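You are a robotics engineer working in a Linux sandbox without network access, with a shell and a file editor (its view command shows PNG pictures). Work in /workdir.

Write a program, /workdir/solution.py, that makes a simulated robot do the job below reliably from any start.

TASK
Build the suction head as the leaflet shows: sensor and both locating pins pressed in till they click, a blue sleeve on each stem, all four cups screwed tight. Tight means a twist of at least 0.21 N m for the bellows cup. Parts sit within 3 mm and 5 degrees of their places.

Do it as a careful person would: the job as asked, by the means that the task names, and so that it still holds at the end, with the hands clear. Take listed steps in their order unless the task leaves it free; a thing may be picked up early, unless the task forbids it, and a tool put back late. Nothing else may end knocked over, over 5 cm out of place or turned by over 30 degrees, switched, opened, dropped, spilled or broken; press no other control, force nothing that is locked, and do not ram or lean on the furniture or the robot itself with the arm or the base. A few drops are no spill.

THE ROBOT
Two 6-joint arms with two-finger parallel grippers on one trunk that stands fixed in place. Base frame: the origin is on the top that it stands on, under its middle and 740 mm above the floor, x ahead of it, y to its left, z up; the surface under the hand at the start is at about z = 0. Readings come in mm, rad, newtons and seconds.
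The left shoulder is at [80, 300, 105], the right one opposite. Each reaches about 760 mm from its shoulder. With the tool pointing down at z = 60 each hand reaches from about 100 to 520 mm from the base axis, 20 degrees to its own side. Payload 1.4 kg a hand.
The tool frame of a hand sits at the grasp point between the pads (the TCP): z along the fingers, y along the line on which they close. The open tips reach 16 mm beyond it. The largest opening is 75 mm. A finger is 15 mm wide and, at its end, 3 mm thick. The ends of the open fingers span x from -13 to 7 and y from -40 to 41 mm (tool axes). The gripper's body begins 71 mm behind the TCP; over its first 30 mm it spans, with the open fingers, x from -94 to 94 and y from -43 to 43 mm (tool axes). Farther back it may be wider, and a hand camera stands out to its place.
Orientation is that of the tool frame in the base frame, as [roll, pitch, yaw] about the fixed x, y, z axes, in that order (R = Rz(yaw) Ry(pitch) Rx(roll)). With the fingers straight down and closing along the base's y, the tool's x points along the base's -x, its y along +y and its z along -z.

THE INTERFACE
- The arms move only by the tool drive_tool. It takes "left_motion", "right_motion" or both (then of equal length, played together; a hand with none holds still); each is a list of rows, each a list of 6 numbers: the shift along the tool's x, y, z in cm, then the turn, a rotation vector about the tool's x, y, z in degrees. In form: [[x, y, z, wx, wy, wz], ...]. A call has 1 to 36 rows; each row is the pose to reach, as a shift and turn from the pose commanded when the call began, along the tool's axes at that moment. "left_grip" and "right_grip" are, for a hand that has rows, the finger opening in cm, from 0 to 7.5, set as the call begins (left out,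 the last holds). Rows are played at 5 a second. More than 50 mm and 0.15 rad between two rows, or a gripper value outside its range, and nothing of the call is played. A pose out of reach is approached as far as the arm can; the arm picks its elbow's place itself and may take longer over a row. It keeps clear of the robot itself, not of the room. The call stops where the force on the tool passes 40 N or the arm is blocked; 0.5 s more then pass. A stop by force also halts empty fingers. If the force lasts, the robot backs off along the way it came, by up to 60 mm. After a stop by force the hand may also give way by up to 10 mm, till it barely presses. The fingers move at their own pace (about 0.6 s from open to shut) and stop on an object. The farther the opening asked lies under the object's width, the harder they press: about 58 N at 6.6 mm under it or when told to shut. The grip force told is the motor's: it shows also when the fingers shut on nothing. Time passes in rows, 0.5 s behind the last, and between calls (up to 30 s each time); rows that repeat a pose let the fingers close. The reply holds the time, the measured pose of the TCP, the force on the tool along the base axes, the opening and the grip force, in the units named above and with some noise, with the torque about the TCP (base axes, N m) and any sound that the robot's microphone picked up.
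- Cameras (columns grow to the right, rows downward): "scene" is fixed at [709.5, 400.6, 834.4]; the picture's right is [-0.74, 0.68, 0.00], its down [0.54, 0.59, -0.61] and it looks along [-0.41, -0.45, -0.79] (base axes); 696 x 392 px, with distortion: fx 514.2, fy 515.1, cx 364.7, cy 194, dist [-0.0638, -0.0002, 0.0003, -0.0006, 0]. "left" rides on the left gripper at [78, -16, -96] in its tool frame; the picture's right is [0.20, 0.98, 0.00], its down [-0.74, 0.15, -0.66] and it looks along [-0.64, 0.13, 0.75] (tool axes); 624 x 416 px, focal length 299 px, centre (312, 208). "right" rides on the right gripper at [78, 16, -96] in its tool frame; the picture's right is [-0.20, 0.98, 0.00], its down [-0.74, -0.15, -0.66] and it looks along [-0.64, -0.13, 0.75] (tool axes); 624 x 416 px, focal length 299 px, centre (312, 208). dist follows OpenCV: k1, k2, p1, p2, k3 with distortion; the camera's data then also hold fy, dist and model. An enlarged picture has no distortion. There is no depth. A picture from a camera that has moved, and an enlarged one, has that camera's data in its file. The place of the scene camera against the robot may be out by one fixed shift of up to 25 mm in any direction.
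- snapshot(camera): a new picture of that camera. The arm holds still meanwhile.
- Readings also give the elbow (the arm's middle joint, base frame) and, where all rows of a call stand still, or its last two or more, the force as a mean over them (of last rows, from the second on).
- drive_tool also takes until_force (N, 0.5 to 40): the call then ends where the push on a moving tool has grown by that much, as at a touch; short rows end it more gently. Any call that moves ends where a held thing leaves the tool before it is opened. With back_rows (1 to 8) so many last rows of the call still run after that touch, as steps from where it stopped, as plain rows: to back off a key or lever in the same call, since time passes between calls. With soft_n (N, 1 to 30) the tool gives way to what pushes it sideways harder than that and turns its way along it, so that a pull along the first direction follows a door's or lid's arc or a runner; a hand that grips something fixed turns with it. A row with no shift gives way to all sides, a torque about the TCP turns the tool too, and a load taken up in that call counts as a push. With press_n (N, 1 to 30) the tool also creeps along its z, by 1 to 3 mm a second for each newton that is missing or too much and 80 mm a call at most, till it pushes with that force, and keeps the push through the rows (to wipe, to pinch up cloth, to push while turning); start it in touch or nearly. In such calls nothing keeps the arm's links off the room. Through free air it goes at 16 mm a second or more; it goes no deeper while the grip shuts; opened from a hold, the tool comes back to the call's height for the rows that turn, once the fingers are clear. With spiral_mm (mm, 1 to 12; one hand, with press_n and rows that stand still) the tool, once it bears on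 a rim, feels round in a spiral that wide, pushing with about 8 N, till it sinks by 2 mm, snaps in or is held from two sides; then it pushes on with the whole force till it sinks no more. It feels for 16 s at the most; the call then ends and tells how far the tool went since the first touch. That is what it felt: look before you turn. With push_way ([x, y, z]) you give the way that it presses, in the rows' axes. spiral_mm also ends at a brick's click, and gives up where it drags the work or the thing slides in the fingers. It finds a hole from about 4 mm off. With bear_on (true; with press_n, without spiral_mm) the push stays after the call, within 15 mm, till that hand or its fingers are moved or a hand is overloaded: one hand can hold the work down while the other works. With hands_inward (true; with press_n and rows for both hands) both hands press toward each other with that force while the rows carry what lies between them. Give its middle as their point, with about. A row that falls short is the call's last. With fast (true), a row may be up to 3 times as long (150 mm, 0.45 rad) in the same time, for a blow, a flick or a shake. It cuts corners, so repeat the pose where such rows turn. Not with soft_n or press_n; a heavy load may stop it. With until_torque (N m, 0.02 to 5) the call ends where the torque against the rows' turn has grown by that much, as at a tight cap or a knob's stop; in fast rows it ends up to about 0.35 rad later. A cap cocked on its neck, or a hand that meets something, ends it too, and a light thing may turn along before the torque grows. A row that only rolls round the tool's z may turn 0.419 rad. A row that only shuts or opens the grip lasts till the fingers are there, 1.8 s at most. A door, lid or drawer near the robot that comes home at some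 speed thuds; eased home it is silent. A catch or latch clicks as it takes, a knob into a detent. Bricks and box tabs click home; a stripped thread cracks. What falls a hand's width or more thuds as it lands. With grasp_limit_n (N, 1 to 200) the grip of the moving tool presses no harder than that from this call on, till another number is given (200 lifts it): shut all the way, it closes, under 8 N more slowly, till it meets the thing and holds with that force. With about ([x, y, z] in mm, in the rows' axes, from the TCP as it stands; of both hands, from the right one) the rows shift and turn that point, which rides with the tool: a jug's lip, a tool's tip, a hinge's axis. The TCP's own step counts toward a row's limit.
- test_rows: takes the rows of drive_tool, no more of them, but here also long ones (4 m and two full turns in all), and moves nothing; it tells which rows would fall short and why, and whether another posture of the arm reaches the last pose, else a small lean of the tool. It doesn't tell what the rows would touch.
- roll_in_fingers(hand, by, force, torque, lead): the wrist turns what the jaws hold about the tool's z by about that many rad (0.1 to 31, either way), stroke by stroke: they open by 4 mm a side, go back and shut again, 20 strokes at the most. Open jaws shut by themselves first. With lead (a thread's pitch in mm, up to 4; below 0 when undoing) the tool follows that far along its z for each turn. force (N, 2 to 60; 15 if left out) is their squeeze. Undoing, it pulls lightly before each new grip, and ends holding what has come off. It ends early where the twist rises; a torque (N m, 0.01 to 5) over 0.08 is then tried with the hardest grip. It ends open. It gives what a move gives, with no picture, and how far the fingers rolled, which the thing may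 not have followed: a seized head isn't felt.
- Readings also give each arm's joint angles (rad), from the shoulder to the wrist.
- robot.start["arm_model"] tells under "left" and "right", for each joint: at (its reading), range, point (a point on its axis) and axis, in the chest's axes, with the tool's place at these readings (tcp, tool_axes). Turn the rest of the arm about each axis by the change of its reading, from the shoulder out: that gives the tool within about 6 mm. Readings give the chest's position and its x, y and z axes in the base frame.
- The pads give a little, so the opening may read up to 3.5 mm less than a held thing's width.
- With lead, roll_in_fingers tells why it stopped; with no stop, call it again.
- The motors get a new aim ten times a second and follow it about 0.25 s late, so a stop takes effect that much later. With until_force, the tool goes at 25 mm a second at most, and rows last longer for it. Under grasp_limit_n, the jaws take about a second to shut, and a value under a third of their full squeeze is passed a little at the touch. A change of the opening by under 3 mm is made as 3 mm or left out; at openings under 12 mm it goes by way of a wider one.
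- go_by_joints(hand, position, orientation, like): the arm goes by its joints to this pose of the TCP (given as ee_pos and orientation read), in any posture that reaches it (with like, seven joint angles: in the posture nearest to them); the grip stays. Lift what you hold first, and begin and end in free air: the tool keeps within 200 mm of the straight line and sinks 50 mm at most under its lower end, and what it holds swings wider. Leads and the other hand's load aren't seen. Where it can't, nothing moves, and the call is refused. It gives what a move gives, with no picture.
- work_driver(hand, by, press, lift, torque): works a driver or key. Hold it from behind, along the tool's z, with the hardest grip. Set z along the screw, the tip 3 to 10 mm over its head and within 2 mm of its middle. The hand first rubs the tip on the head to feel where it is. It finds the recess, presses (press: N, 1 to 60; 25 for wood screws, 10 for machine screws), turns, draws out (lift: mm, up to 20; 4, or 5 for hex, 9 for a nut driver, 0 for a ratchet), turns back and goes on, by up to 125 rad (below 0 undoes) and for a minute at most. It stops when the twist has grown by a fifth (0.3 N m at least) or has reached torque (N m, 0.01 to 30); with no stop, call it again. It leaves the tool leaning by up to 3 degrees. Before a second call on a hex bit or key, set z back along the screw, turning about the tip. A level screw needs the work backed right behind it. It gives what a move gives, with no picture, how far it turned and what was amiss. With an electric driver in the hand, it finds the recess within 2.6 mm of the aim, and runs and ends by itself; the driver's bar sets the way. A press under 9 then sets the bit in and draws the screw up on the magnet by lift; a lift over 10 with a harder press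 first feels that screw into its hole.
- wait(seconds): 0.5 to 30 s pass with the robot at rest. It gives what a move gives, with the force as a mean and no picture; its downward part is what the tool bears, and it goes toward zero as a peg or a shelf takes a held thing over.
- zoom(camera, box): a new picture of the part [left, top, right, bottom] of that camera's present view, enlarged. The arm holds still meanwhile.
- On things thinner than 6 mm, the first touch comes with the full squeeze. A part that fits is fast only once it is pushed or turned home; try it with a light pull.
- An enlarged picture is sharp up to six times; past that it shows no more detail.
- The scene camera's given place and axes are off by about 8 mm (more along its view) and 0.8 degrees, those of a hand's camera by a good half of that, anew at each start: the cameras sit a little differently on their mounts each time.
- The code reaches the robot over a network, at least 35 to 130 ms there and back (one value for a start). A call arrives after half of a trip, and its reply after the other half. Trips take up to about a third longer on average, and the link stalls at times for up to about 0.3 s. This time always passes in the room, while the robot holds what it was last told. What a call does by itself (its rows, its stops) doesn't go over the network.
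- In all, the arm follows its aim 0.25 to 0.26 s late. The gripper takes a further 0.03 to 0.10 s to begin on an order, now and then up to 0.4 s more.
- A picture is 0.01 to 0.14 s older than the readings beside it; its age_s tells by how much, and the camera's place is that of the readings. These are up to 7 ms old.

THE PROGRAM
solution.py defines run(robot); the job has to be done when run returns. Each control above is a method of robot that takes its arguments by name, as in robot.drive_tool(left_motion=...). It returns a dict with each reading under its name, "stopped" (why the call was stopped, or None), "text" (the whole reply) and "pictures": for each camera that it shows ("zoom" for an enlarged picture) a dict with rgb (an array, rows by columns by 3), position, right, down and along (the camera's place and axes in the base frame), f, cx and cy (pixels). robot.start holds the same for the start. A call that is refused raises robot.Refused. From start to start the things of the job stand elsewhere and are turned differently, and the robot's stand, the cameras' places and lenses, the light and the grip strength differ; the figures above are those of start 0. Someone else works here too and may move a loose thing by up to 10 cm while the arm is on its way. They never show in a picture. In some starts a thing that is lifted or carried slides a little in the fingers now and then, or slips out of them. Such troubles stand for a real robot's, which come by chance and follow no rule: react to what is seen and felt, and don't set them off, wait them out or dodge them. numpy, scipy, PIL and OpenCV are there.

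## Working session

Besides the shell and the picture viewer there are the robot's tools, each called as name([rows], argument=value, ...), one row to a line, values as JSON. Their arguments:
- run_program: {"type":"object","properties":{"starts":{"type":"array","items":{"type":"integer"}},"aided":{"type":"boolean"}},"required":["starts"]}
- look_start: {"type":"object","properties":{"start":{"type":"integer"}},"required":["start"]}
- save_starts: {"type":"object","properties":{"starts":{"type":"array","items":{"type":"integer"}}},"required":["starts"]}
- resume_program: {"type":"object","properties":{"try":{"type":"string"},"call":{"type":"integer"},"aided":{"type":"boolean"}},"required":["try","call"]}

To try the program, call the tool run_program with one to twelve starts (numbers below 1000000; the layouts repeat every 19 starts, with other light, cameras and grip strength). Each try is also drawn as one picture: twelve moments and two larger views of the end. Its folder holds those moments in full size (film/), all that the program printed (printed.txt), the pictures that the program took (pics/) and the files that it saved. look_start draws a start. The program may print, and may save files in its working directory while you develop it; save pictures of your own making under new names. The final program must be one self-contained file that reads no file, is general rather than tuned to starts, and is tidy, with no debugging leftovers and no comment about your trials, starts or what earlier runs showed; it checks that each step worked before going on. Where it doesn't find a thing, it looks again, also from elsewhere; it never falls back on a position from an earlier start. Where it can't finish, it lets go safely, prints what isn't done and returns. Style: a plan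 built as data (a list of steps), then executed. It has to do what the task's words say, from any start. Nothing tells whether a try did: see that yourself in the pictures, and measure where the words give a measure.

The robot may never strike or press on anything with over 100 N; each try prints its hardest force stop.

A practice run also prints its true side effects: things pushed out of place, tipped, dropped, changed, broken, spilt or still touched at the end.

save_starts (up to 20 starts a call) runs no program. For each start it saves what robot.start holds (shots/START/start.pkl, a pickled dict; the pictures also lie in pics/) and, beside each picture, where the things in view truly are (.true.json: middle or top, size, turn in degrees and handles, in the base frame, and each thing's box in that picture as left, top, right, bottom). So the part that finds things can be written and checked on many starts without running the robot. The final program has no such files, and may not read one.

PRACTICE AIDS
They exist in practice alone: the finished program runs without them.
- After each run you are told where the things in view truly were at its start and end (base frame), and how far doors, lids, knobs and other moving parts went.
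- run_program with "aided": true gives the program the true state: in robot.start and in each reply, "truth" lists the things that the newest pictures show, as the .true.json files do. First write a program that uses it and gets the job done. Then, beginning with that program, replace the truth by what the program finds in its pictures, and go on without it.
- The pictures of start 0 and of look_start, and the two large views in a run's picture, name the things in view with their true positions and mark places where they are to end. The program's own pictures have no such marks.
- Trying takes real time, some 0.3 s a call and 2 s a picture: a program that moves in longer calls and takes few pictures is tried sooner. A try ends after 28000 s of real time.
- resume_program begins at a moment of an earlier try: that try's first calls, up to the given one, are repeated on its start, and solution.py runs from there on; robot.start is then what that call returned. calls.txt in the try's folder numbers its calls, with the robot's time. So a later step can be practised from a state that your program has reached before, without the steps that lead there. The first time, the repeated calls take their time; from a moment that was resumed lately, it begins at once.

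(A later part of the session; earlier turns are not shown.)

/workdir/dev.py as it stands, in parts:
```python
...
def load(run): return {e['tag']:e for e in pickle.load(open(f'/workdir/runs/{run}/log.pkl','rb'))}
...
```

```bash
cd /workdir && cat src/d_vision.py src/e_reach.py
```

```text
# ---------------------------------------------------------------- pictures

class View:
    """One picture with its camera's data. Points are given in the camera's frame."""

    def __init__(self, picture):
        self.rgb = np.ascontiguousarray(picture["rgb"][..., :3])
        self.f, self.centre = picture["f"], np.array([picture["cx"], picture["cy"]]) - 0.5
        if picture.get("dist") is not None:
            lens = np.array([[self.f, 0, self.centre[0]],
                             [0, picture.get("fy", self.f), self.centre[1]], [0, 0, 1]])
            ideal = np.array([[self.f, 0, self.centre[0]], [0, self.f, self.centre[1]], [0, 0, 1]])
            self.rgb = cv2.undistort(self.rgb, lens, np.array(picture["dist"], float), None, ideal)
        u, _, v = np.linalg.svd(np.array([picture["right"], picture["down"], picture["along"]]).T)
        self.told = pose(picture["position"], u @ v)
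        self.size = np.array(self.rgb.shape[1::-1])
        self.smooth = cv2.GaussianBlur(self.rgb.astype(np.float32), (0, 0), 0.9)
        self.slopes = None
        self.blocked = np.zeros(self.rgb.shape[:2], np.uint8)

    def ratio(self, upper, lower):
        """The logarithm of one colour channel over another."""
        return np.log((self.smooth[..., upper] + 8) / (self.smooth[..., lower] + 8))

    def orange(self):
        return np.clip((self.ratio(0, 2) - 0.35) / 0.5, 0, 1)

    def coarse(self, feature, shrink):
        """A smaller view that shows a feature, 0 to 1, in place of the colours."""
        size = tuple(int(v) for v in self.size // shrink)
        crop = (slice(size[1] * shrink), slice(size[0] * shrink))
        grey = cv2.resize(np.float32(feature[crop]) * 40, size, interpolation=cv2.INTER_AREA)
        cx, cy = (self.centre + 0.5) / shrink
        right, down, along, position = self.told[:3].T
        view = View(dict(rgb=np.dstack([grey] * 3), f=self.f / shrink, cx=cx, cy=cy,
                         right=right, down=down, along=along, position=position))
        view.blocked = cv2.dilate(cv2.resize(self.blocked[crop], size), np.ones((3, 3), np.uint8))
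        return view

    def pixels(self, points):
        return points[..., :2] / np.maximum(points[..., 2:], 1.0) * self.f + self.centre

    def rays(self, pixels):
        flat = (np.atleast_2d(pixels) - self.centre) / self.f
        return np.c_[flat, np.ones(len(flat))]

    def sample(self, image, pixels):
        grid = np.ascontiguousarray(pixels, np.float32).reshape(len(pixels), -1, 2)
        found = cv2.remap(image, grid, None, cv2.INTER_LINEAR, borderMode=cv2.BORDER_REPLICATE)
        return found.reshape(pixels.shape[:-1] + image.shape[2:])

    def is_open(self, pixels):
        """Which pixels lie in the picture and not on the robot."""
        inside = ((pixels > 3) & (pixels < self.size - 4)).all(-1)
        cell = np.clip(pixels, 0, self.size - 1).astype(int)
        return inside & (self.blocked[cell[..., 1], cell[..., 0]] == 0)

    def paint(self, points, image, value=1, grow=0):
        """Fills the hull of the points into the image."""
        corners = cv2.convexHull(np.clip(self.pixels(points) * 16, -2e5, 2e5).astype(np.int32))
        cv2.fillConvexPoly(image, corners, value, shift=4)
        if grow:
            cv2.polylines(image, [corners], True, value, int(2 * grow), shift=4)
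        return image

    def outline(self, place, points, tangents):
        """Pixels and normals of a shape's edges, and which of them can be seen."""
        seen = apply(place, points)
        pixels = self.pixels(seen)
        along = unit(self.pixels(apply(place, points + 0.1 * tangents)) - pixels)
        return pixels, np.c_[-along[:, 1], along[:, 0]], self.is_open(pixels) & (seen[:, 2] > 15)

    def edge_score(self, pixels, normals):
        """How plainly the picture shows edges with these normals at these pixels, 0 to 1."""
        if self.slopes is None:
            soft = cv2.GaussianBlur(self.smooth, (0, 0), 0.9)
            du, dv = (cv2.Sobel(soft, cv2.CV_32F, *order) / 8 for order in ((1, 0), (0, 1)))
            self.slopes = np.dstack([(du * du).sum(2), (du * dv).sum(2), (dv * dv).sum(2)])
        uu, uv, vv = np.moveaxis(self.sample(self.slopes, pixels), -1, 0)
        a, b = normals.T
        across = np.sqrt(np.maximum(a * a * uu + 2 * a * b * uv + b * b * vv, 0))
        along = np.sqrt(np.maximum(uu + vv - across ** 2, 0))
        return np.maximum(across - 1.5 * along, 0) / (across + 2.5)

    def nearest_edges(self, pixels, normals, reach):
        """Offsets along the normals to the colour edges within reach, and their strengths."""
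        steps = np.arange(-reach - 1, reach + 1.01, 0.5)
        across = pixels[:, None] + steps[:, None] * normals[:, None]
        sideways = np.c_[normals[:, 1], -normals[:, 0]][:, None]
        colour = sum(self.sample(self.smooth, across + k * sideways) for k in (-1.2, 0, 1.2)) / 3
        slope, steps = norm(colour[:, 2:] - colour[:, :-2]), steps[1:-1]
        peak = np.zeros(slope.shape, bool)
        peak[:, 1:-1] = (slope[:, 1:-1] >= slope[:, 2:]) & (slope[:, 1:-1] > slope[:, :-2])
        merit = peak * np.sqrt(slope) * np.exp(-0.5 * (steps / (0.7 * reach)) ** 2)
        best, row = np.clip(merit.argmax(1), 1, len(steps) - 2), np.arange(len(pixels))
        before, top, after = slope[row, best - 1], slope[row, best], slope[row, best + 1]
        fine = np.clip(0.25 * (before - after) / np.minimum(before - 2 * top + after, -1e-6), -0.5, 0.5)
        return steps[best] + fine, top * peak[row, best]


@dataclass
class Fit:
    x: np.ndarray
    place: np.ndarray
    share: float
    count: int
    information: np.ndarray


def fit_edges(views, shape, place_of, x, prior, spread, reaches=(5, 3, 2, 1.5), shows=None):
    """Moves a shape until its edges lie on those of the pictures, all taken from one place.

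    place_of(x) is the shape's pose in the camera's frame; x is expected at prior +- spread.
    """
    x, stiffness = np.array(x, float), np.diag(1 / np.square(spread))
    for reach in reaches:
        place = place_of(x)
        points, tangents = shape.edges(inverse(place)[:3, 3])
        if shows is not None:
            shown = shows(apply(place, points))
            points, tangents = points[shown], tangents[shown]
        rows, gaps, strengths = [np.zeros((0, len(x)))], [[]], [[]]
        for view in views:
            pixels, normals, shown = view.outline(place, points, tangents)
            if shown.any():
                gap, strength = view.nearest_edges(pixels[shown], normals[shown], reach)
                slope = jacobian(lambda y: view.pixels(apply(place_of(y), points[shown])), x)[1]
                rows.append(np.einsum("ni,nik->nk", normals[shown], slope))
                gaps.append(gap)
                strengths.append(strength)
        rows, gaps, strengths = np.vstack(rows), np.concatenate(gaps), np.concatenate(strengths)
        trust = strengths ** 2 / (strengths ** 2 + 3.0 ** 2)
        step = np.zeros(len(x))
        for scale in (1.0, 0.6, 0.4, 0.3, 0.3):
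            weight = trust / (1 + ((gaps - rows @ step) / (scale * reach)) ** 2) ** 2 / 0.6 ** 2
            information = rows.T @ (weight[:, None] * rows)
            step = np.linalg.solve(information + stiffness, rows.T @ (weight * gaps) + stiffness @ (prior - x))
        x += step
    met = (np.abs(gaps - rows @ step) < 0.8) & (strengths > 1.5)
    return Fit(x, place_of(x), met.sum() / max(len(met), 1), int(met.sum()), information)


def grid(*spans):
    """All combinations of steps; a span is (half range, step), or 0 for none."""
    steps = [np.arange(-int(s[0] / s[1]), int(s[0] / s[1]) + 1) * s[1] if s else [0.0] for s in spans]
    return np.stack(np.meshgrid(*steps), -1).reshape(-1, len(spans))


def find_edges(views, shape, place_of, prior, spread, trials, reaches=(4, 3, 2, 1.5), shows=None, keep=3):
    """Like fit_edges, but begins at the most promising of many trial offsets from the prior."""
    view, prior, place = views[0], np.array(prior, float), place_of(np.array(prior, float))
    points, tangents = shape.edges(inverse(place)[:3, 3])
    _, normals, shown = view.outline(place, points, tangents)
    if shows is not None:
        shown &= shows(apply(place, points))
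    chosen = np.flatnonzero(shown)[::1 + shown.sum() // 250]
    starts = [prior]
    if len(chosen) > 10:
        pixels, slope = jacobian(lambda x: view.pixels(apply(place_of(x), points[chosen])), prior)
        moved = pixels + np.einsum("nik,tk->tni", slope, trials)
        score = view.edge_score(moved, normals[chosen]).mean(1)
        score -= 0.003 * np.sum((trials / spread) ** 2, 1)
        starts = []
        while len(starts) < keep and score.max() > -1:
            best = score.argmax()
            starts.append(prior + trials[best])
            score[np.abs(moved[:, ::8] - moved[best, ::8]).max((1, 2)) < 4] = -9
    fits = [fit_edges(views, shape, place_of, x, prior, spread, reaches, shows) for x in starts]
    return max(fits, key=lambda f: f.share - 0.003 * np.sum(((f.x - prior) / spread) ** 2))


# ---------------------------------------------------------------- the arms' geometry
# A posture is six angles: swing, shoulder, elbow, wrist pitch, wrist tilt, roll.

BASES = {"left": np.array([60.0, 300.0, 105.0]), "right": np.array([60.0, -300.0, 105.0])}
SHOULDER_OUT, UPPER_ARM, FOREARM, WRIST_DROP = 20.0, 264.0, np.array([245.0, 0, 60.0]), 74.0
WRIST_TO_TCP = np.array([44.0, 0, 166.3])
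LOWEST = np.array([-2.5, -0.45, 0.035, -1.536, -1.5, -2.059])
HIGHEST = np.array([2.5, 2.059, 3.054, 1.536, 1.5, 2.059])
LEVERS = np.array([380.0, 380, 330, 240, 170, 110])
DOWN = np.diag([-1.0, 1, -1])


def turns(axis, angles):
    return Rotation.from_euler(axis, np.reshape(angles, (-1, 1))).as_matrix()


def links(hand, postures):
    """The shoulder, elbow and wrist points, the wrist's axes and the tool's pose for each posture."""
    q = np.atleast_2d(postures)
    swing = turns("z", q[:, 0])
    shoulder = BASES[hand] + swing[:, :, 0] * SHOULDER_OUT
    elbow = shoulder + (swing @ turns("y", q[:, 1]))[:, :, 2] * UPPER_ARM
    knuckle = elbow + swing @ turns("y", q[:, 1] + q[:, 2] - np.pi / 2) @ FOREARM
    wrist_axes = swing @ turns("y", q[:, 1:4].sum(1) - np.pi)
    wrist = knuckle - wrist_axes[:, :, 2] * WRIST_DROP
    tool = np.tile(np.eye(4), (len(q), 1, 1))
    tool[:, :3, :3] = wrist_axes @ turns("x", q[:, 4]) @ turns("z", q[:, 5]) @ DOWN
    tool[:, :3, 3] = wrist + tool[:, :3, :3] @ WRIST_TO_TCP
    return shoulder, elbow, knuckle, wrist, wrist_axes, tool


def tool_of(hand, posture):
    return links(hand, posture)[-1][0]


def posture_of(hand, tool):
    """The posture that puts the tool there, or None; joint ends are not looked at."""
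    wrist = tool[:3, 3] - tool[:3, :3] @ WRIST_TO_TCP - BASES[hand]
    swing = bearing(wrist)
    rest = turn("z", -swing) @ tool[:3, :3] @ DOWN
    pitch = np.arctan2(rest[0, 2], rest[2, 2])
    out = norm(wrist[:2]) - SHOULDER_OUT + WRIST_DROP * np.sin(pitch)
    high = wrist[2] + WRIST_DROP * np.cos(pitch)
    span = np.hypot(out, high)
    cosine = (UPPER_ARM ** 2 + span ** 2 - FOREARM @ FOREARM) / (2 * UPPER_ARM * span)
    if abs(cosine) >= 1:
        return None
    shoulder = np.arctan2(out, high) - np.arccos(cosine)
    elbow = (np.arctan2(out - UPPER_ARM * np.sin(shoulder), high - UPPER_ARM * np.cos(shoulder))
             + np.arctan2(FOREARM[2], FOREARM[0]) - shoulder)
    return np.array([swing, shoulder, elbow, pitch + np.pi - shoulder - elbow,
                     -np.arcsin(rest[1, 2]), np.arctan2(rest[1, 0], rest[1, 1])])


def leeway(posture):
    """How far the posture is from the joints' ends and from a stretched elbow."""
    if posture is None:
        return -1.0
    return min((posture - LOWEST).min(), (HIGHEST - posture).min(), posture[2] - 0.5)


def hand_axes(heading, lean=0.0):
    """Tool axes with the camera looking along the heading and the fingers leaning that way."""
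    return turn("z", heading) @ turn("y", -lean) @ DOWN


def hand_balls(hand, opening):
    """Balls (x, y, z, radius) that fill the gripper and its camera, in the tool's frame."""
    balls = []
    for z, back, thick in [(14.5, -4, 3), (8, -10, 4), (1, -17, 5.5), (-7, -28, 6.5), (-16, -42, 9),
                           (-27, -60, 13), (-40, -86, 19), (-54, -84, 25)]:
        for x in np.linspace(back, 7 - thick / 2, 2 + int(-back / (thick + 3))):
            balls += [(x, side * (opening + thick) / 2, z, thick / 2) for side in (-1, 1)]
    wide = max(opening / 2 + 25, 43) - 16
    balls += [(x, y, -76, 19) for x in (-79, -55, -31, -7) for y in np.linspace(-wide, wide, 4)]
    balls += [(-44, 0, z, 35) for z in (-110, -140)] + [(-82, 0, -105, 18)]
    camera = np.array([85, 17 if hand == "right" else -17, -104])
    balls += [(*(camera + k * (np.array([-15, 0, -125]) - camera)), 9) for k in (0.25, 0.5, 0.75)]
    return np.array(balls + [(*camera, 19)], float)


def arm_balls(hand, postures, carried):
    """Centres and radii of balls that fill the arm; those carried by the tool come first."""
    shoulder, elbow, knuckle, wrist, wrist_axes, tool = links(hand, postures)
    moved = np.einsum("nij,kj->nki", tool[:, :3, :3], carried[:, :3]) + tool[:, None, :3, 3]
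    rest = [(wrist, 40), (wrist + 62 * wrist_axes[:, :, 0], 38)]
    rest += [(elbow + k * (knuckle - elbow), 48) for k in np.linspace(0, 1, 6)]
    rest += [(shoulder + k * (elbow - shoulder), 42) for k in (-0.3, 0, 0.2, 0.4, 0.6, 0.8)]
    centres = np.concatenate([moved, np.stack([c for c, _ in rest], 1)], 1)
    return centres, np.r_[carried[:, 3], [r for _, r in rest]]


class Obstacles:
    """What an arm has to keep off: convex blocks, upright posts and balls."""

    def __init__(self):
        self.blocks, self.posts, self.balls = [], [], np.zeros((0, 4))

    def add_block(self, place, faces):
        """Faces are (outward normal, distance from the origin) in the block's own frame."""
        normals = np.array([n for n, _ in faces], float) @ place[:3, :3].T
        self.blocks.append((normals, np.array([d for _, d in faces]) + normals @ place[:3, 3]))

    def add_box(self, place, half_x, half_y, top=0.0):
        self.add_block(place, [((1, 0, 0), half_x), ((-1, 0, 0), half_x), ((0, 1, 0), half_y),
                               ((0, -1, 0), half_y), (UP, top)])

    def add_post(self, position, radius, top):
        self.posts.append((position[0], position[1], radius, top))

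    def distance(self, points, reach=150.0):
        """The distance of each point from the nearest obstacle, up to the reach."""
        flat = points.reshape(-1, 3)
        least = np.full(len(flat), reach)
        low, high = flat.min(0) - reach, flat.max(0) + reach
        for normals, offsets in self.blocks:
            least = np.minimum(least, (flat @ normals.T - offsets).max(1))
        for x, y, radius, top in self.posts:
            if low[0] < x < high[0] and low[1] < y < high[1] and low[2] < top:
                aside, above = np.hypot(flat[:, 0] - x, flat[:, 1] - y) - radius, flat[:, 2] - top
                least = np.minimum(least, np.where((aside > 0) & (above > 0), np.hypot(aside, above),
                                                   np.maximum(aside, above)))
        for ball in self.balls[((self.balls[:, :3] > low) & (self.balls[:, :3] < high)).all(1)]:
            least = np.minimum(least, norm(flat - ball[:3]) - ball[3])
        return least.reshape(points.shape[:-1])

    def clearance(self, hand, postures, carried, floor=0.0):
        """The least gap of the arm in each posture to the obstacles, the table and itself."""
        centres, radii = arm_balls(hand, postures, carried)
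        moving, count = centres[:, :-6], len(carried)
        gaps = np.minimum(self.distance(moving, 100.0), moving[..., 2] - floor) - radii[:-6]
        bulky = np.flatnonzero(carried[:, 3] > 9)
        own = norm(centres[:, bulky, None] - centres[:, None, count + 8:]) - radii[bulky, None] - radii[-1]
        return np.minimum(gaps.min(1), own.min((1, 2)))


def travel(a, b):
    """About how far the hand goes between two postures."""
    return norm((np.asarray(a) - b) * LEVERS)


def between(a, b, step):
    return np.linspace(a, b, 2 + int(travel(a, b) / step))


def find_way(clearance, start, goal, wanted=22.0):
    """Postures that lead from start to goal with a gap that grows to the wanted one, or None."""
    ends = np.minimum(clearance(np.array([start, goal])), wanted) - 1.5

    def is_free(postures):
        needed = np.minimum(ends[0] + 0.1 * travel(postures, start), ends[1] + 0.1 * travel(postures, goal))
        return clearance(postures) >= np.minimum(needed, wanted)

    if is_free(between(start, goal, 10)).all():
        return [start, goal]
    random = np.random.default_rng(0)
    for spread in (40, 80, 140, 220):
        share = np.clip(random.uniform(-0.3, 1.3, (300, 1)), 0, 1)
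        scatter = random.normal(size=(300, 6)) * random.uniform(0.3, 1, (300, 1)) * [0.6, 1, 1, 0.7, 0.15, 0.5]
        nodes = np.clip(start + share * (goal - start) + scatter * spread / LEVERS, LOWEST + 0.06, HIGHEST - 0.06)
        nodes = nodes[nodes[:, 2] > 0.55]
        nodes = np.vstack([start, goal, nodes[is_free(nodes)][:70]])
        cost, known = travel(nodes[:, None], nodes[None]) + 25.0, set()
        for _ in range(250):
            before = dijkstra(cost, indices=1, return_predecessors=True)[1]
            if before[0] < 0:
                break
            route = [0]
            while route[-1] != 1:
                route.append(before[route[-1]])
            for a, b in zip(route, route[1:]):
                if (a, b) not in known and not is_free(between(nodes[a], nodes[b], 10)).all():
                    cost[a, b] = cost[b, a] = np.inf
                    break
                known.add((a, b))
            else:
                return list(nodes[route])
    return None
```

```bash
cd /workdir && cat dev.py mont.py maps.py xlib.py e4.py f7.py
```

```text
import glob,pickle,json,sys
for f in sorted(glob.glob('/workdir/src/*.py')): exec(compile(open(f).read(),f,'exec'),globals())
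from mont import mont
np.set_printoptions(precision=2, suppress=True, linewidth=200)
def load(run): return {e['tag']:e for e in pickle.load(open(f'/workdir/runs/{run}/log.pkl','rb'))}
def overlay(view,items,sc=2,gamma=.7,crop=None):
    im=cv2.resize((255*(view.rgb/255.)**gamma).astype(np.uint8),None,fx=sc,fy=sc,interpolation=cv2.INTER_CUBIC);allp=[]
    for shape,place in items:
        P,T=shape.edges(inverse(place)[:3,3]);px,n,ok=view.outline(place,P,T);allp.append(px[ok])
        for u,k in zip((px+.5)*sc-.5,ok):
            if abs(u).max()<5000: cv2.circle(im,(int(u[0]*16),int(u[1]*16)),10,(0,255,0) if k else (255,0,0),-1,cv2.LINE_AA,4)
    if crop:
        a=np.vstack(allp);c=((a.min(0)+a.max(0))/2*sc).astype(int) if len(a) else np.array([0,0]);im=cv2.getRectSubPix(im,(crop,crop),(float(c[0]),float(c[1])))
    return im
def tp(r,h): return pose(r[h+'_ee_pos'],Rotation.from_euler('xyz',r[h+'_orientation']).as_matrix())
def block(v,M,w):
    for hl in Fingers(w).hulls(): v.paint(apply(inverse(M),hl),v.blocked,1,2*v.f/299)
def dimfit(items,D,make,free,iters=4,sc=.7):
    # items: dicts views, place_of, x, prior, spread, shows ; make(D)->shape ; finite differences need equal point counts, so use curve distance
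    from scipy.spatial import cKDTree
    D=np.array(D,float);free=list(free)
    for it in range(iters):
        H=np.zeros((len(free),)*2);g=np.zeros(len(free));shares=[]
        for I in items:
            mk=I.get('make',make)
            f=fit_edges(I['views'],mk(D),I['place_of'],I['x'],I['prior'],I['spread'],(4,3,2) if it<2 else (2.5,2),I.get('shows'));I['x']=f.x;I['fit']=f;shares.append(f.share)
            eye=inverse(f.place)[:3,3];P,T=mk(D).edges(eye)
            if I.get('shows'): k=I['shows'](apply(f.place,P));P,T=P[k],T[k]
            dP=[]
            for j in free:
                D2=D.copy();D2[j]+=1e-3;Q,_=mk(D2).edges(eye);d,i=cKDTree(Q).query(P);dP.append(np.where(d[:,None]<.01,(Q[i]-P)/1e-3,0))
            A=[];b=[];w=[]
            for v in I['views']:
                px,n,ok=v.outline(f.place,P,T)
                if not ok.any():continue
                gap,st=v.nearest_edges(px[ok],n[ok],(4 if it<2 else 2)*(1.5 if v.f>400 else 1))
                Jx=np.einsum('ni,nik->nk',n[ok],jacobian(lambda y:v.pixels(apply(I['place_of'](y),P[ok])),f.x)[1])
                Jd=np.stack([((v.pixels(apply(f.place,P[ok]+1e-3*d[ok]))-px[ok])*n[ok]).sum(1)/1e-3 for d in dP],1)
                A.append(np.c_[Jd,Jx]);b.append(gap);w.append(st**2/(st**2+9)/(1+(gap/(sc*(3 if it<2 else 1.3)))**2)**2/.36)
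            A,b,w=np.vstack(A),np.concatenate(b),np.concatenate(w);n=len(free)
            HH=A.T@(w[:,None]*A);gg=A.T@(w*b);S=np.diag(1/np.square(I['spread']));HH[n:,n:]+=S;gg[n:]+=S@(I['prior']-f.x)
            K=HH[:n,n:]@np.linalg.inv(HH[n:,n:]);H+=HH[:n,:n]-K@HH[n:,:n];g+=gg[:n]-K@gg[n:]
        D[free]+=np.linalg.solve(H+np.eye(len(free)),g)
    print('dims',D,'sd',np.sqrt(np.diag(np.linalg.inv(H+np.eye(len(free))))),'shares',np.round(shares,2));return D
import sys,pickle,cv2,numpy as np
def mont(ims,out,cols=2,labels=None,scale=1):
    h=max(i.shape[0] for i in ims);w=max(i.shape[1] for i in ims)
    T=[]
    for k,i in enumerate(ims):
        c=np.zeros((h,w,3),np.uint8);c[:i.shape[0],:i.shape[1]]=i
        if scale!=1:c=cv2.resize(c,None,fx=scale,fy=scale,interpolation=cv2.INTER_AREA)
        if labels: cv2.putText(c,str(labels[k]),(5,18),0,.6,(255,0,255),2)
        T.append(c)
    while len(T)%cols:T.append(T[0]*0)
    cv2.imwrite(out,np.vstack([np.hstack(T[i:i+cols]) for i in range(0,len(T),cols)])[:,:,::-1])
if __name__=='__main__':
    L=pickle.load(open(sys.argv[1]+'/log.pkl','rb'));tags=sys.argv[2].split(',')
    S=[e for t in tags for e in L if e['tag']==t]
    mont([e['pic']['rgb'] for e in S],'v/a.png',int(sys.argv[3]) if len(sys.argv)>3 else 2,[e['tag'] for e in S],float(sys.argv[4]) if len(sys.argv)>4 else 1)
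import pickle,json,numpy as np,cv2
def things(s):
    out={}
    for c in ('scene','left','right'):
        for x in json.load(open(f'shots/{s}/pics/000_{c}.true.json'))['things']:
            out[(x['name'],tuple(x['centre']))]=x
    return list(out.values())
def back(p,uv,z):
    K=np.array([[p['f'],0,p['cx']],[0,p.get('fy',p['f']),p['cy']],[0,0,1]])
    n=cv2.undistortPoints(np.array(uv,float).reshape(-1,1,2),K,np.array(p.get('dist',np.zeros(5)),float)).reshape(-1,2)
    d=n[:,:1]*p['right']+n[:,1:]*p['down']+p['along']
    return p['position']+d*((z-p['position'][2])/d[:,2:])
if __name__=='__main__':
  ims=[]
  for s in range(19):
    d=pickle.load(open(f'shots/{s}/start.pkl','rb'))
    im=np.full((400,400,3),255,np.uint8)
    sc=0.3
    P=lambda x,y:(int(200-y*sc),int(330-x*sc))
    for sy in (300,-300):
        cv2.circle(im,P(60,sy),12,(0,0,0),-1); cv2.circle(im,P(60,sy),int(500*sc),(200,200,200),1)
    cv2.circle(im,P(0,0),10,(90,90,90),-1)
    for x in things(s):
        c=x['centre'];n=x['name']
        if n in('leaflet','pin holder'):
            a=np.radians(x['yaw']);R=np.array([[np.cos(a),-np.sin(a)],[np.sin(a),np.cos(a)]])
            pts=[P(*(c[:2]+R@np.array([i*x['size'][0]/2,j*x['size'][1]/2]))) for i,j in((1,1),(1,-1),(-1,-1),(-1,1))]
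            cv2.polylines(im,[np.array(pts)],True,(0,128,0),1)
        else:
            col={'spacer sleeve':(255,0,0),'bellows cup':(0,0,0),'locating pin':(128,128,128),'part sensor':(0,100,255)}[n]
            cv2.circle(im,P(*c[:2]),int(x['size'][0]/2*sc)+1,col,-1)
    p=d['pictures']['scene'];h=cv2.cvtColor(p['rgb'],cv2.COLOR_RGB2HSV)
    m=((h[...,0]>12)&(h[...,0]<28)&(h[...,1]>170)&(h[...,2]>120)).astype(np.uint8)
    n,l,st,_=cv2.connectedComponentsWithStats(m);k=1+np.argmax(st[1:,4])
    w=back(p,np.argwhere(l==k)[:,::-1],60)
    r=cv2.minAreaRect(w[:,:2].astype(np.float32));print(s,np.round(r[0]),np.round(r[1]),round(r[2]),len(things(s)))
    cv2.polylines(im,[np.array([P(*q) for q in cv2.boxPoints(r)])],True,(0,180,255),2)
    for hnd in('left','right'):
        cv2.drawMarker(im,P(*d[hnd+'_ee_pos'][:2]),(0,0,255))
    cv2.putText(im,str(s),(10,30),0,1,(0,0,255),2);cv2.rectangle(im,(0,0),(399,399),(0,0,0))
    ims.append(im)
  ims.append(ims[0]*0)
  cv2.imwrite('v/maps.png',np.vstack([np.hstack(ims[i:i+5]) for i in range(0,20,5)]))
import cv2, pickle, numpy as np
from scipy.spatial.transform import Rotation as Rot
np.set_printoptions(precision=2, suppress=True, linewidth=200)
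def rpy(o): return Rot.from_euler('xyz', o).as_matrix()
def toolR(yaw=0., tilt=0.):
    # yaw: heading of the camera's view (deg); tilt: fingers leaning forward
    return (Rot.from_euler('z', yaw, degrees=True)*Rot.from_euler('y', -tilt, degrees=True)).as_matrix() @ np.diag([-1., 1, -1])
class X:
    def __init__(s, robot, hand):
        s.r=robot; s.h=hand; s.last=robot.start; s.log=[]
    def pose(s): return np.array(s.last[s.h+'_ee_pos']), rpy(s.last[s.h+'_orientation'])
    def show(s, tag=''):
        l=s.last; h=s.h
        print(tag, 't', l['t'], 'p', l[h+'_ee_pos'], 'o', np.degrees(l[h+'_orientation']), 'F', l[h+'_contact_force'], 'T', l[h+'_wrist_torque'], 'w', l[h+'_width'], l[h+'_grip_force'], l['stopped'] or '', l.get('sound',''))
    def rel(s, dp, dR=np.eye(3), step=20., rstep=0.1, hold=1, grip=None, **kw):
        rv=Rot.from_matrix(dR).as_rotvec(); dp=np.array(dp,float)
        n=int(max(1, np.ceil(np.linalg.norm(dp)/step), np.ceil(np.linalg.norm(rv)/rstep)))
        rows=[list(dp*k/n/10)+list(np.degrees(rv)*k/n) for k in range(1,n+1)]
        rows+= [rows[-1]]*hold
        a={s.h+'_motion':[[float(v) for v in r] for r in rows]}
        if grip is not None: a[s.h+'_grip']=grip/10
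        s.last=s.r.drive_tool(**a, **kw); return s.last
    def to(s, p, R=None, **kw):
        p0,R0=s.pose()
        R=R0 if R is None else R
        return s.rel(R0.T@(np.array(p)-p0), R0.T@R, **kw)
    def joints(s, p, R):
        s.last=s.r.go_by_joints(hand=s.h, position=[float(v) for v in p], orientation=[float(v) for v in Rot.from_matrix(R).as_euler('xyz')]); return s.last
    def snap(s, tag, cam=None, box=None):
        cam=cam or s.h
        r=s.r.zoom(camera=cam, box=[int(v) for v in box]) if box is not None else s.r.snapshot(camera=cam)
        p=r['pictures']['zoom' if box is not None else cam]
        s.log.append(dict(tag=tag, cam=cam, pic=p, truth=r.get('truth'), read={k:v for k,v in s.last.items() if k not in('pictures',)}))
        return p
    def save(s): pickle.dump(s.log, open('log.pkl','wb'))
BASE={'left':np.array([60.,300,105]),'right':np.array([60.,-300,105])}
SG={'left':-1.,'right':1.}
LO=np.array([-2.583,-1.536,0.035,-1.536,0.035,-2.059]);HI=np.array([3.019,2.059,3.054,1.536,3.107,2.059])
D=np.diag([-1.,1,-1])
def Rx(a): c,s=np.cos(a),np.sin(a); return np.array([[1,0,0],[0,c,-s],[0,s,c]])
def Ry(a): c,s=np.cos(a),np.sin(a); return np.array([[c,0,s],[0,1,0],[-s,0,c]])
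def Rz(a): c,s=np.cos(a),np.sin(a); return np.array([[c,-s,0],[s,c,0],[0,0,1]])
def q6(j): return np.array(j)[[0,1,3,4,5,6]]
def fk(h,q):
    g=SG[h];A=Rz(g*q[0]);p=BASE[h]+A@[20,0,0]
    p=p+A@Ry(q[1])@[0,0,264]
    p=p+A@Ry(q[1]+q[2]-np.pi/2)@[245,0,60]
    B=A@Ry(q[1]+q[2]+q[3]-np.pi);p=p+B@[0,0,-74]
    R=B@Rx(-g*(q[4]-np.pi/2))@Rz(-g*q[5])@D
    return p+R@[44,0,166.3],R
def ik(h,p,R):
    g=SG[h];w=np.array(p)-R@[44,0,166.3]-BASE[h];a1=np.arctan2(w[1],w[0])
    M=Rz(-a1)@R@D
    a6=-np.arcsin(M[1,2]);pt=np.arctan2(M[0,2],M[2,2]);a7=np.arctan2(M[1,0],M[1,1])
    r=np.hypot(w[0],w[1])-20+74*np.sin(pt);z=w[2]+74*np.cos(pt)
    L2=np.hypot(245,60);d=np.hypot(r,z);c=(264**2+d*d-L2*L2)/(2*264*d)
    if abs(c)>1: return None
    q2=np.arctan2(r,z)-np.arccos(c)
    q4=np.arctan2(r-264*np.sin(q2),z-264*np.cos(q2))+np.arctan2(60,245)-q2
    return np.array([g*a1,q2,q4,pt+np.pi-q2-q4,np.pi/2-g*a6,-g*a7])
def margin(q): return -1 if q is None else min((q-LO).min(),(HI-q).min())

import pickle
np.set_printoptions(precision=2, suppress=True, linewidth=200)
def run(robot):
    key=round(robot.start['pictures']['scene']['position'][0])
    hand,pl,lf={-60:('right',(318.2,-289.8,-90),(582,-183,-94)),-88:('left',(300,118,-90),(566,223,-90)),384:('right',(349,-220,-45),(502,9,-36)),-117:('right',(348,-249,-90),(582,-66,-92))}[key]
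    ob=Obstacles();Pl=flat_pose(pl[0],pl[1],pl[2]*DEG,58);ob.add_box(Pl,115,75,35);ob.add_post((0,0),45,900)
    ob.add_block(flat_pose(lf[0],lf[1],lf[2]*DEG),[((1,0,0),210),((-1,0,0),210),((0,-.892,.452),86),((0,.976,.217),94),(UP,265)])
    ob.add_block(np.eye(4),[(UP,70)])
    balls=hand_balls(hand,75);cl=lambda q:ob.clearance(hand,q,balls)
    last=robot.start;log=[];rng=np.random.default_rng(1)
    now=lambda:posture_of(hand,pose(last[hand+'_ee_pos'],Rotation.from_euler('xyz',last[hand+'_orientation']).as_matrix()))
    Q=[]
    while len(Q)<26:
        hd=rng.uniform(-np.pi,np.pi);le=rng.uniform(-.2,.5);p=Pl[:3,3]-turn('z',hd+rng.uniform(-.4,.4))[:,0]*rng.uniform(-40,190)+UP*rng.uniform(50,160)
        T=pose(p,hand_axes(hd,le)@turn('x',rng.uniform(-.15,.15)));q=posture_of(hand,T)
        if leeway(q)<.06 or cl(q)[0]<28: continue
        c=apply(T,[78,0,-96]);d=unit(Pl[:3,3]-c)@T[:3,:3]
        if d@[-.4,0,.915]<.93: continue
        Q.append(q)
    while Q:
        q0=now();q=Q.pop(int(np.argmin(travel(np.array(Q),q0))));way=find_way(cl,q0,q)
        if way is None: print('no way');continue
        P=[x for a,b in zip(way,way[1:]) for x in between(a,b,16)[1:]]+[q]*2
        pre=q0
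        while P:
            rows=[six_of(inverse(tool_of(hand,pre))@tool_of(hand,x)) for x in P[:36]];pre=P[:36][-1];P=P[36:]
            rows=[[*(r[:3]/10),*(r[3:]/DEG)] for r in rows]
            try: last=robot.drive_tool(**{hand+'_motion':[[float(v) for v in r] for r in rows]})
            except robot.Refused as e: print(e);break
            if last['stopped'] or 'short' in last['text']: print(last['text'])
        p=robot.snapshot(camera=hand)['pictures'][hand]
        log.append(dict(tag=f'c{len(log)}',cam=hand,pic=p,read={k:v for k,v in last.items() if k!='pictures'},plate=pl))
    pickle.dump(log,open('log.pkl','wb'))
from dev import *
from scipy.optimize import least_squares
D=pickle.load(open('v/cal.pkl','rb'))
def grav(h,q):
    sh,el,kn,wr,wa,T=[a[0] for a in links(h,q)];com=apply(T,[-44,0,-100]);out=turn('z',q[0])[:,0]
    m=[(1.0,(sh+el)/2),(1.0,(el+kn)/2),(.7,wr),(.7,com)];ax=np.cross(UP,out)
    tq=lambda p,a,k:sum(np.cross(c-p,-UP*9.8*w)@a for w,c in m[k:])/1000
    return np.array([0,tq(sh,ax,0),tq(el,ax,1),tq(kn,ax,2),tq(wr,wa[:,0],3),tq(wr,-T[:3,2],3)])
for run,(h,M,Pl,R) in D.items():
    R=[r for r in R if r[2]>.75];Gv=np.array([grav(h,r[0]) for r in R]);Q=np.array([r[0] for r in R]);print(run,len(R))
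    for name,free in(('offsets',range(9)),('+mount',range(15)),('+grav',range(20)),('+base',[*range(15),*range(26,29)]),('+gain',[*range(15),*range(20,26)]),('all',range(29))):
        free=list(free)
        def res(z,raw=False):
            p=np.zeros(29);p[free]=z;P=Pl@flat_pose(*p[6:8],p[8]/1000);o=[]
            for (q,place,_,_,_),g in zip(R,Gv):
                T=small_pose(np.r_[0,0,p[26],p[27:29]/1000,0])@tool_of(h,q+(p[:6]+np.r_[0,p[15:20]]*g+p[20:26]*(q-Q.mean(0)))/1000)@small_pose(np.r_[p[9:12],p[12:15]/1000]);o.append(six_of(inverse(T)@P@inverse(place)@inverse(M)))
            o=np.array(o)*[1,1,1,1/DEG,1/DEG,1/DEG]
            return o if raw else np.r_[(o/[.5,.5,.5,.15,.15,.15]).ravel(),z/40]
        s=least_squares(res,np.zeros(len(free)),loss='soft_l1');print(f'  {name:8}',res(s.x,1).std(0),np.round(s.x).astype(int))
```

```bash
cd /workdir && cat f5.py f6.py && cat shots/0/pics/000_scene.true.json | head -c 3000; python -c "
import pickle,numpy as np
for s in range(38):
    d=pickle.load(open(f'shots/{s}/start.pkl','rb'));p=d['pictures']['scene'];print(s,np.round(p['position']),np.round(p['along'],2),round(p['f']),p['rgb'].shape, np.round(d['left_ee_pos']),np.round(d['right_ee_pos']))
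"
```

```text
from dev import *
L=load('006_start1');K=load('004_start1');M=pickle.load(open('v/M1.pkl','rb'))
def views(L,tags):
    vs=[View(L[t]['pic']) for t in tags];return vs
E=pose((0,0,0),Rotation.from_rotvec(np.radians([1.7,-2.3,-1.6])).as_matrix())
def standing(L,tags,P,shape):
    vs=views(L,tags);r=L[tags[0]]['read']
    for v in vs:block(v,M,r['right_width'])
    T=tp(r,'right');T=pose(T[:3,3]+[0,-1,3],E[:3,:3]@T[:3,:3]);C=T@M
    po=lambda x:inverse(C)@pose(P)@small_pose(np.r_[x,0]);sp=np.array([5,5,4,.015,.015])
    f=find_edges(vs,shape,po,np.zeros(5),sp,grid((10,.7),(10,.7),(4,4),0,0))
    return dict(views=vs,place_of=po,x=f.x,prior=np.zeros(5),spread=sp)
def held(tags,foot,shape):
    vs=views(L,tags);r=L[tags[0]]['read'];w=r['right_width']
    def shows(P):
        Q=apply(M,P);return (np.abs(Q[:,1])<w/2-1.5)|(Q[:,2]>18)
    po=lambda x:inverse(M)@pose((x[0],x[1],foot+x[2]),turn('y',x[3])@turn('x',np.pi+x[4]));sp=np.array([4,.5,4,.04,.008])
    f=find_edges(vs,shape,po,np.zeros(5),sp,grid((6,.5),0,(6,.5),(.06,.03),0),shows=shows)
    return dict(views=vs,place_of=po,x=f.x,prior=np.zeros(5),spread=sp,shows=shows)
ims=[]
def run(name,make,D,free,st,P,foot):
    I=[standing(l,t,p,make(D)) for l,t,p in st+[(L,[name+'0'],P),(L,[name+'1'],P)]]+[held([name+'4',name+'5'],foot,make(D)),held([name+'3'],foot,make(D))]
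    D=dimfit(I,D,make,free,6);print(name,[i['x'][:3] for i in I],np.degrees(I[-2]['x'][3:]))
    for i,k,sc in((I[0],-1,2),(I[-2],0,3.3),(I[-2],1,1.5)):ims.append(overlay(i['views'][k],[(make(D),i['fit'].place)],sc*(.75 if name=='cup' else 1),crop=400))
run('slv',lambda D:Turned([(D[0],0),(D[0],D[1])],[(D[0],0),(D[0],D[1]),(D[2],D[1])],[0]),[10.5,22,4.6],[1,2],[(K,['m11','z11'],(255,-426,0))],(255,-426,0),21)
run('sen',lambda D:Turned([(D[0],0),(D[0],11.99),(12,12),(12,D[1]),(D[2],D[1]+.01),(D[2],D[3]),(D[2]-1.2,56)],[(D[0],D[4]),(12,12),(D[2],D[1]+.01),(D[2],D[3])],[0,2]),[9,50,10.8,55,0.5],[1,2,3,4],[(K,['m9','z9'],(401,-416,8))],(401,-416,8),44)
run('pin',lambda D:Turned([(6,0),(6,11.99),(9,12),(9,D[0]),(D[1],58)],[(6,D[2]),(9,12),(D[1],58)],[0,2,3]),[42,3,.5],[0,1,2],[(K,['m9','z9'],(384,-468,8))],(384,-468,8),39)
run('cup',lambda D:Turned([(D[0],0),(D[0],D[1]),(8,D[1]+.01),(D[2],D[3]),(9,21),(12,25),(9,29),(D[4],36),(D[4],37)],[(D[0],0),(D[5],D[1]),(D[2],D[3]),(D[4],D[6])],[0]),[15.3,12,12,18,14,15,36.5],[0,1,2,3,4],[(K,['m13','z13'],(177,-436,0))],(177,-436,0),19)
mont(ims,'v/a.png',3)
from dev import *
G=Group([(PLATE,np.eye(4))]+[(STEM,pose((*p,0))) for p in STEM_PLACES]);out={}
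for run in('007_start1','007_start4','007_start7','007_start17'):
    L=list(load(run).values());h=L[0]['cam'];Ms=[]
    for e in L[:8]:
        v=View(e['pic']);M0=inverse(tp(e['read'],h))@v.told
        f=find_edges([v],Fingers(75),lambda x:inverse(M0@small_pose(x)),np.zeros(6),np.array([3,3,5,.006,.006,.006]),grid((9,1),(9,1),(12,4),0,0,0));Ms.append(np.r_[six_of(inverse(f.place)),f.share])
    Ms=np.array(Ms);M=small_pose(np.median(Ms,0)[:6]);print(run,'mount',np.median(Ms,0)[:3],'sd',Ms.std(0)[:3],Ms.std(0)[3:6]/DEG,Ms[:,6].min())
    pl=L[0]['plate'];Pl=flat_pose(pl[0],pl[1],pl[2]*DEG,58);R=[]
    for e in L:
        v=View(e['pic']);block(v,M,75);C=tp(e['read'],h)@M
        po=lambda x:inverse(C)@Pl@small_pose(x);sp=np.array([20,20,12,.05,.05,.06])
        f=find_edges([v.coarse(v.orange(),3)],PLATE,po,np.zeros(6),sp,grid((40,3),(40,3),(14,7),0,0,(.12,.04)),(5,4,3,2))
        f=fit_edges([v],G,po,f.x,np.zeros(6),sp,(6,4,3,2,1.5));R.append((posture_of(h,tp(e['read'],h)),f))
    print(np.round([f.share for q,f in R],2));out[run]=(h,M,Pl,R)
pickle.dump({k:(h,M,Pl,[(q,f.place,f.share,f.information,f.x) for q,f in R]) for k,(h,M,Pl,R) in out.items()},open('v/cal.pkl','wb'))
{"time_s": 0.0, "things": [{"name": "spacer sleeve", "centre": [498.0, 76.0, 11.0], "size": [21.0, 21.0, 22.0], "yaw": 171.0, "tilt": 0, "foot_top_z": [0.0, 22.0], "box": [321, 288, 333, 305]}, {"name": "spacer sleeve", "centre": [538.0, -44.0, 11.0], "size": [21.0, 21.0, 22.0], "yaw": -178.0, "tilt": 0, "foot_top_z": [0.0, 22.0], "box": [262, 259, 275, 274]}, {"name": "spacer sleeve", "centre": [278.0, 68.0, 11.0], "size": [21.0, 21.0, 22.0], "yaw": -176.0, "tilt": 0, "foot_top_z": [0.0, 22.0], "box": [405, 216, 416, 232]}, {"name": "spacer sleeve", "centre": [211.0, 36.0, 11.0], "size": [21.0, 21.0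, 22.0], "yaw": -164.0, "tilt": 0, "foot_top_z": [0.0, 22.0], "box": [417, 188, 428, 203]}, {"name": "bellows cup", "centre": [623.0, 10.0, 19.0], "size": [32.0, 32.0, 37.0], "yaw": 122.0, "tilt": 0, "foot_top_z": [0.0, 37.0], "box": [235, 301, 258, 327]}, {"name": "bellows cup", "centre": [616.0, -59.0, 19.0], "size": [32.0, 32.0, 37.0], "yaw": 78.0, "tilt": 0, "foot_top_z": [0.0, 37.0], "box": [216, 272, 238, 298]}, {"name": "bellows cup", "centre": [181.0, 94.0, 19.0], "size": [32.0, 32.0, 37.0], "yaw": 69.0, "tilt": 0, "foot_top_z": [0.0, 37.0], "box": [445, 190, 463, 213]}, {"name": "bellows cup", "centre": [87.0, 72.0, 19.0], "size": [32.0, 32.0, 37.0], "yaw": 54.0, "tilt": 0, "foot_top_z": [0.0, 37.0], "box": [467, 159, 485, 183]}, {"name": "locating pin", "centre": [260.0, -161.0, 37.0], "size": [18.0, 18.0, 58.0], "yaw": 73.0, "tilt": 0, "foot_top_z": [8.0, 66.0], "box": [336, 135, 345, 154]}, {"name": "locating pin", "centre": [154.0, -129.0, 37.0], "size": [18.0, 18.0, 58.0], "yaw": 73.0, "tilt": 0, "foot_top_z": [8.0, 66.0], "box": [382, 119, 391, 137]}, {"name": "part sensor", "centre": [207.0, -145.0, 36.0], "size": [24.0, 24.0, 56.0], "yaw": 73.0, "tilt": 0, "foot_top_z": [8.0, 64.0], "box": [358, 125, 369, 147]}, {"name": "leaflet", "centre": [436.0, -341.0, 133.0], "size": [420.0, 193.0, 265.0], "yaw": -177.0, "tilt": 0, "foot_top_z": [0.0, 265.0], "box": [73, 14, 326, 237]}, {"name": "pin holder", "centre": [207.0, -145.0, 10.0], "size": [160.0, 56.0, 20.0], "yaw": 163.0, "tilt": 0, "foot_top_z": [0.0, 20.0], "box": [325, 123, 402, 161]}]}0 [710. 401. 834.] [-0.41 -0.45 -0.79] 514 (392, 696, 3) [398. 296. 105.] [ 388. -220.  121.]
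1 [-60. 321. 922.] [ 0.3  -0.6  -0.74] 514 (392, 696, 3) [398. 296. 119.] [ 159. -542.  123.]
2 [ 283. -853.  856.] [ 0.01  0.64 -0.77] 514 (392, 696, 3) [300. 242. 294.] [ 188. -629.  119.]
3 [-66.  80. 983.] [ 0.31  0.07 -0.95] 395 (392, 696, 3) [396. 296. 117.] [ 386. -221.  122.]
4 [ -88. -172. 1036.] [ 0.29  0.19 -0.94] 500 (392, 696, 3) [397. 296. 109.] [ 397. -296.  121.]
5 [ 322. -926.  797.] [-0.07  0.71 -0.71] 514 (392, 696, 3) [297. 243. 138.] [ 188. -628.  118.]
6 [-587. -183. 1047.] [ 0.7  -0.   -0.72] 514 (392, 696, 3) [300. 243. 293.] [ 396. -296.  123.]
7 [ 384. -776.  906.] [-0.03  0.55 -0.83] 514 (392, 696, 3) [297. 243. 141.] [ 188. -628.  118.]
8 [-450. -100.  694.] [ 0.81 -0.11 -0.58] 514 (392, 696, 3) [296. 244. 146.] [ 189. -628.  118.]
9 [-454. -260.  720.] [ 0.81  0.04 -0.59] 514 (392, 696, 3) [297. 239. 123.] [ 188. -629.  118.]
10 [-248. -149.  929.] [ 0.57 -0.02 -0.82] 514 (392, 696, 3) [301. 242. 294.] [ 188. -628.  118.]
11 [-320.  -95.  853.] [ 0.59 -0.23 -0.77] 514 (392, 696, 3) [297. 243. 133.] [ 188. -628.  119.]
12 [-81. 534. 782.] [ 0.34 -0.69 -0.64] 500 (392, 696, 3) [398. 296. 125.] [ 160. -540.  125.]
13 [ -10. -351. 1046.] [ 0.4   0.09 -0.91] 514 (392, 696, 3) [300. 242. 126.] [ 160. -542.  127.]
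14 [-431. -221.  776.] [ 0.75 -0.03 -0.66] 514 (392, 696, 3) [297. 244. 135.] [ 397. -296.  121.]
15 [-263. -182.  920.] [ 0.61  0.01 -0.79] 514 (392, 696, 3) [300. 243. 294.] [ 188. -628.  118.]
16 [-229. -107.  928.] [ 0.56 -0.12 -0.82] 479 (392, 696, 3) [297. 244. 138.] [ 188. -628.  119.]
17 [-117.  221.  943.] [ 0.43 -0.48 -0.77] 514 (392, 696, 3) [398. 295. 116.] [ 188. -629.  119.]
18 [-394. 1021.  788.] [ 0.49 -0.67 -0.55] 514 (392, 696, 3) [397. 296. 115.] [ 397. -296.  121.]
19 [834. 321. 791.] [-0.56 -0.33 -0.76] 509 (392, 696, 3) [398. 296. 105.] [ 388. -220.  121.]
20 [-68. 325. 916.] [ 0.31 -0.6  -0.74] 514 (392, 696, 3) [398. 296. 119.] [ 160. -542.  124.]
21 [-433. -119.  719.] [ 0.77 -0.07 -0.63] 517 (392, 696, 3) [300. 242. 294.] [ 188. -629.  119.]
22 [-18. 129. 998.] [ 0.25  0.   -0.97] 384 (392, 696, 3) [397. 296. 117.] [ 386. -221.  123.]
23 [ -99. -166. 1035.] [ 0.3   0.19 -0.94] 500 (392, 696, 3) [398. 296. 109.] [ 397. -296.  121.]
24 [ 340. -904.  819.] [-0.09  0.68 -0.73] 514 (392, 696, 3) [297. 244. 138.] [ 188. -629.  118.]
25 [  88. -366. 1038.] [ 0.29  0.09 -0.95] 514 (392, 696, 3) [300. 243. 293.] [ 396. -296.  123.]
26 [-351. -156.  815.] [ 0.69 -0.06 -0.72] 514 (392, 696, 3) [297. 243. 141.] [ 188. -628.  118.]
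27 [ 432. -734.  930.] [-0.09  0.52 -0.85] 479 (392, 696, 3) [296. 243. 146.] [ 189. -628.  118.]
28 [-255. -137.  918.] [ 0.55 -0.18 -0.82] 514 (392, 696, 3) [297. 239. 122.] [ 188. -628.  118.]
29 [-372.  -68.  801.] [ 0.7  -0.1  -0.71] 514 (392, 696, 3) [300. 242. 294.] [ 188. -628.  118.]
30 [-406. -142.  771.] [ 0.7  -0.2  -0.69] 512 (392, 696, 3) [297. 243. 133.] [ 188. -628.  119.]
31 [-73. 420. 897.] [ 0.3  -0.63 -0.71] 514 (392, 696, 3) [397. 296. 125.] [ 159. -540.  125.]
32 [ -16. -352. 1044.] [ 0.39  0.09 -0.92] 514 (392, 696, 3) [300. 242. 125.] [ 160. -542.  127.]
33 [-447. -261.  756.] [ 0.77  0.   -0.64] 514 (392, 696, 3) [297. 244. 135.] [ 397. -296.  121.]
34 [-414. -194.  772.] [ 0.77  0.01 -0.64] 514 (392, 696, 3) [300. 242. 294.] [ 188. -628.  118.]
35 [ 239. -899.  832.] [ 0.07  0.65 -0.76] 502 (392, 696, 3) [297. 244. 138.] [ 188. -629.  119.]
36 [-341.  665.  944.] [ 0.51 -0.63 -0.59] 514 (392, 696, 3) [398. 296. 116.] [ 188. -629.  119.]
37 [-431.  991.  795.] [ 0.52 -0.65 -0.56] 514 (392, 696, 3) [397. 296. 115.] [ 397. -296.  121.]
```

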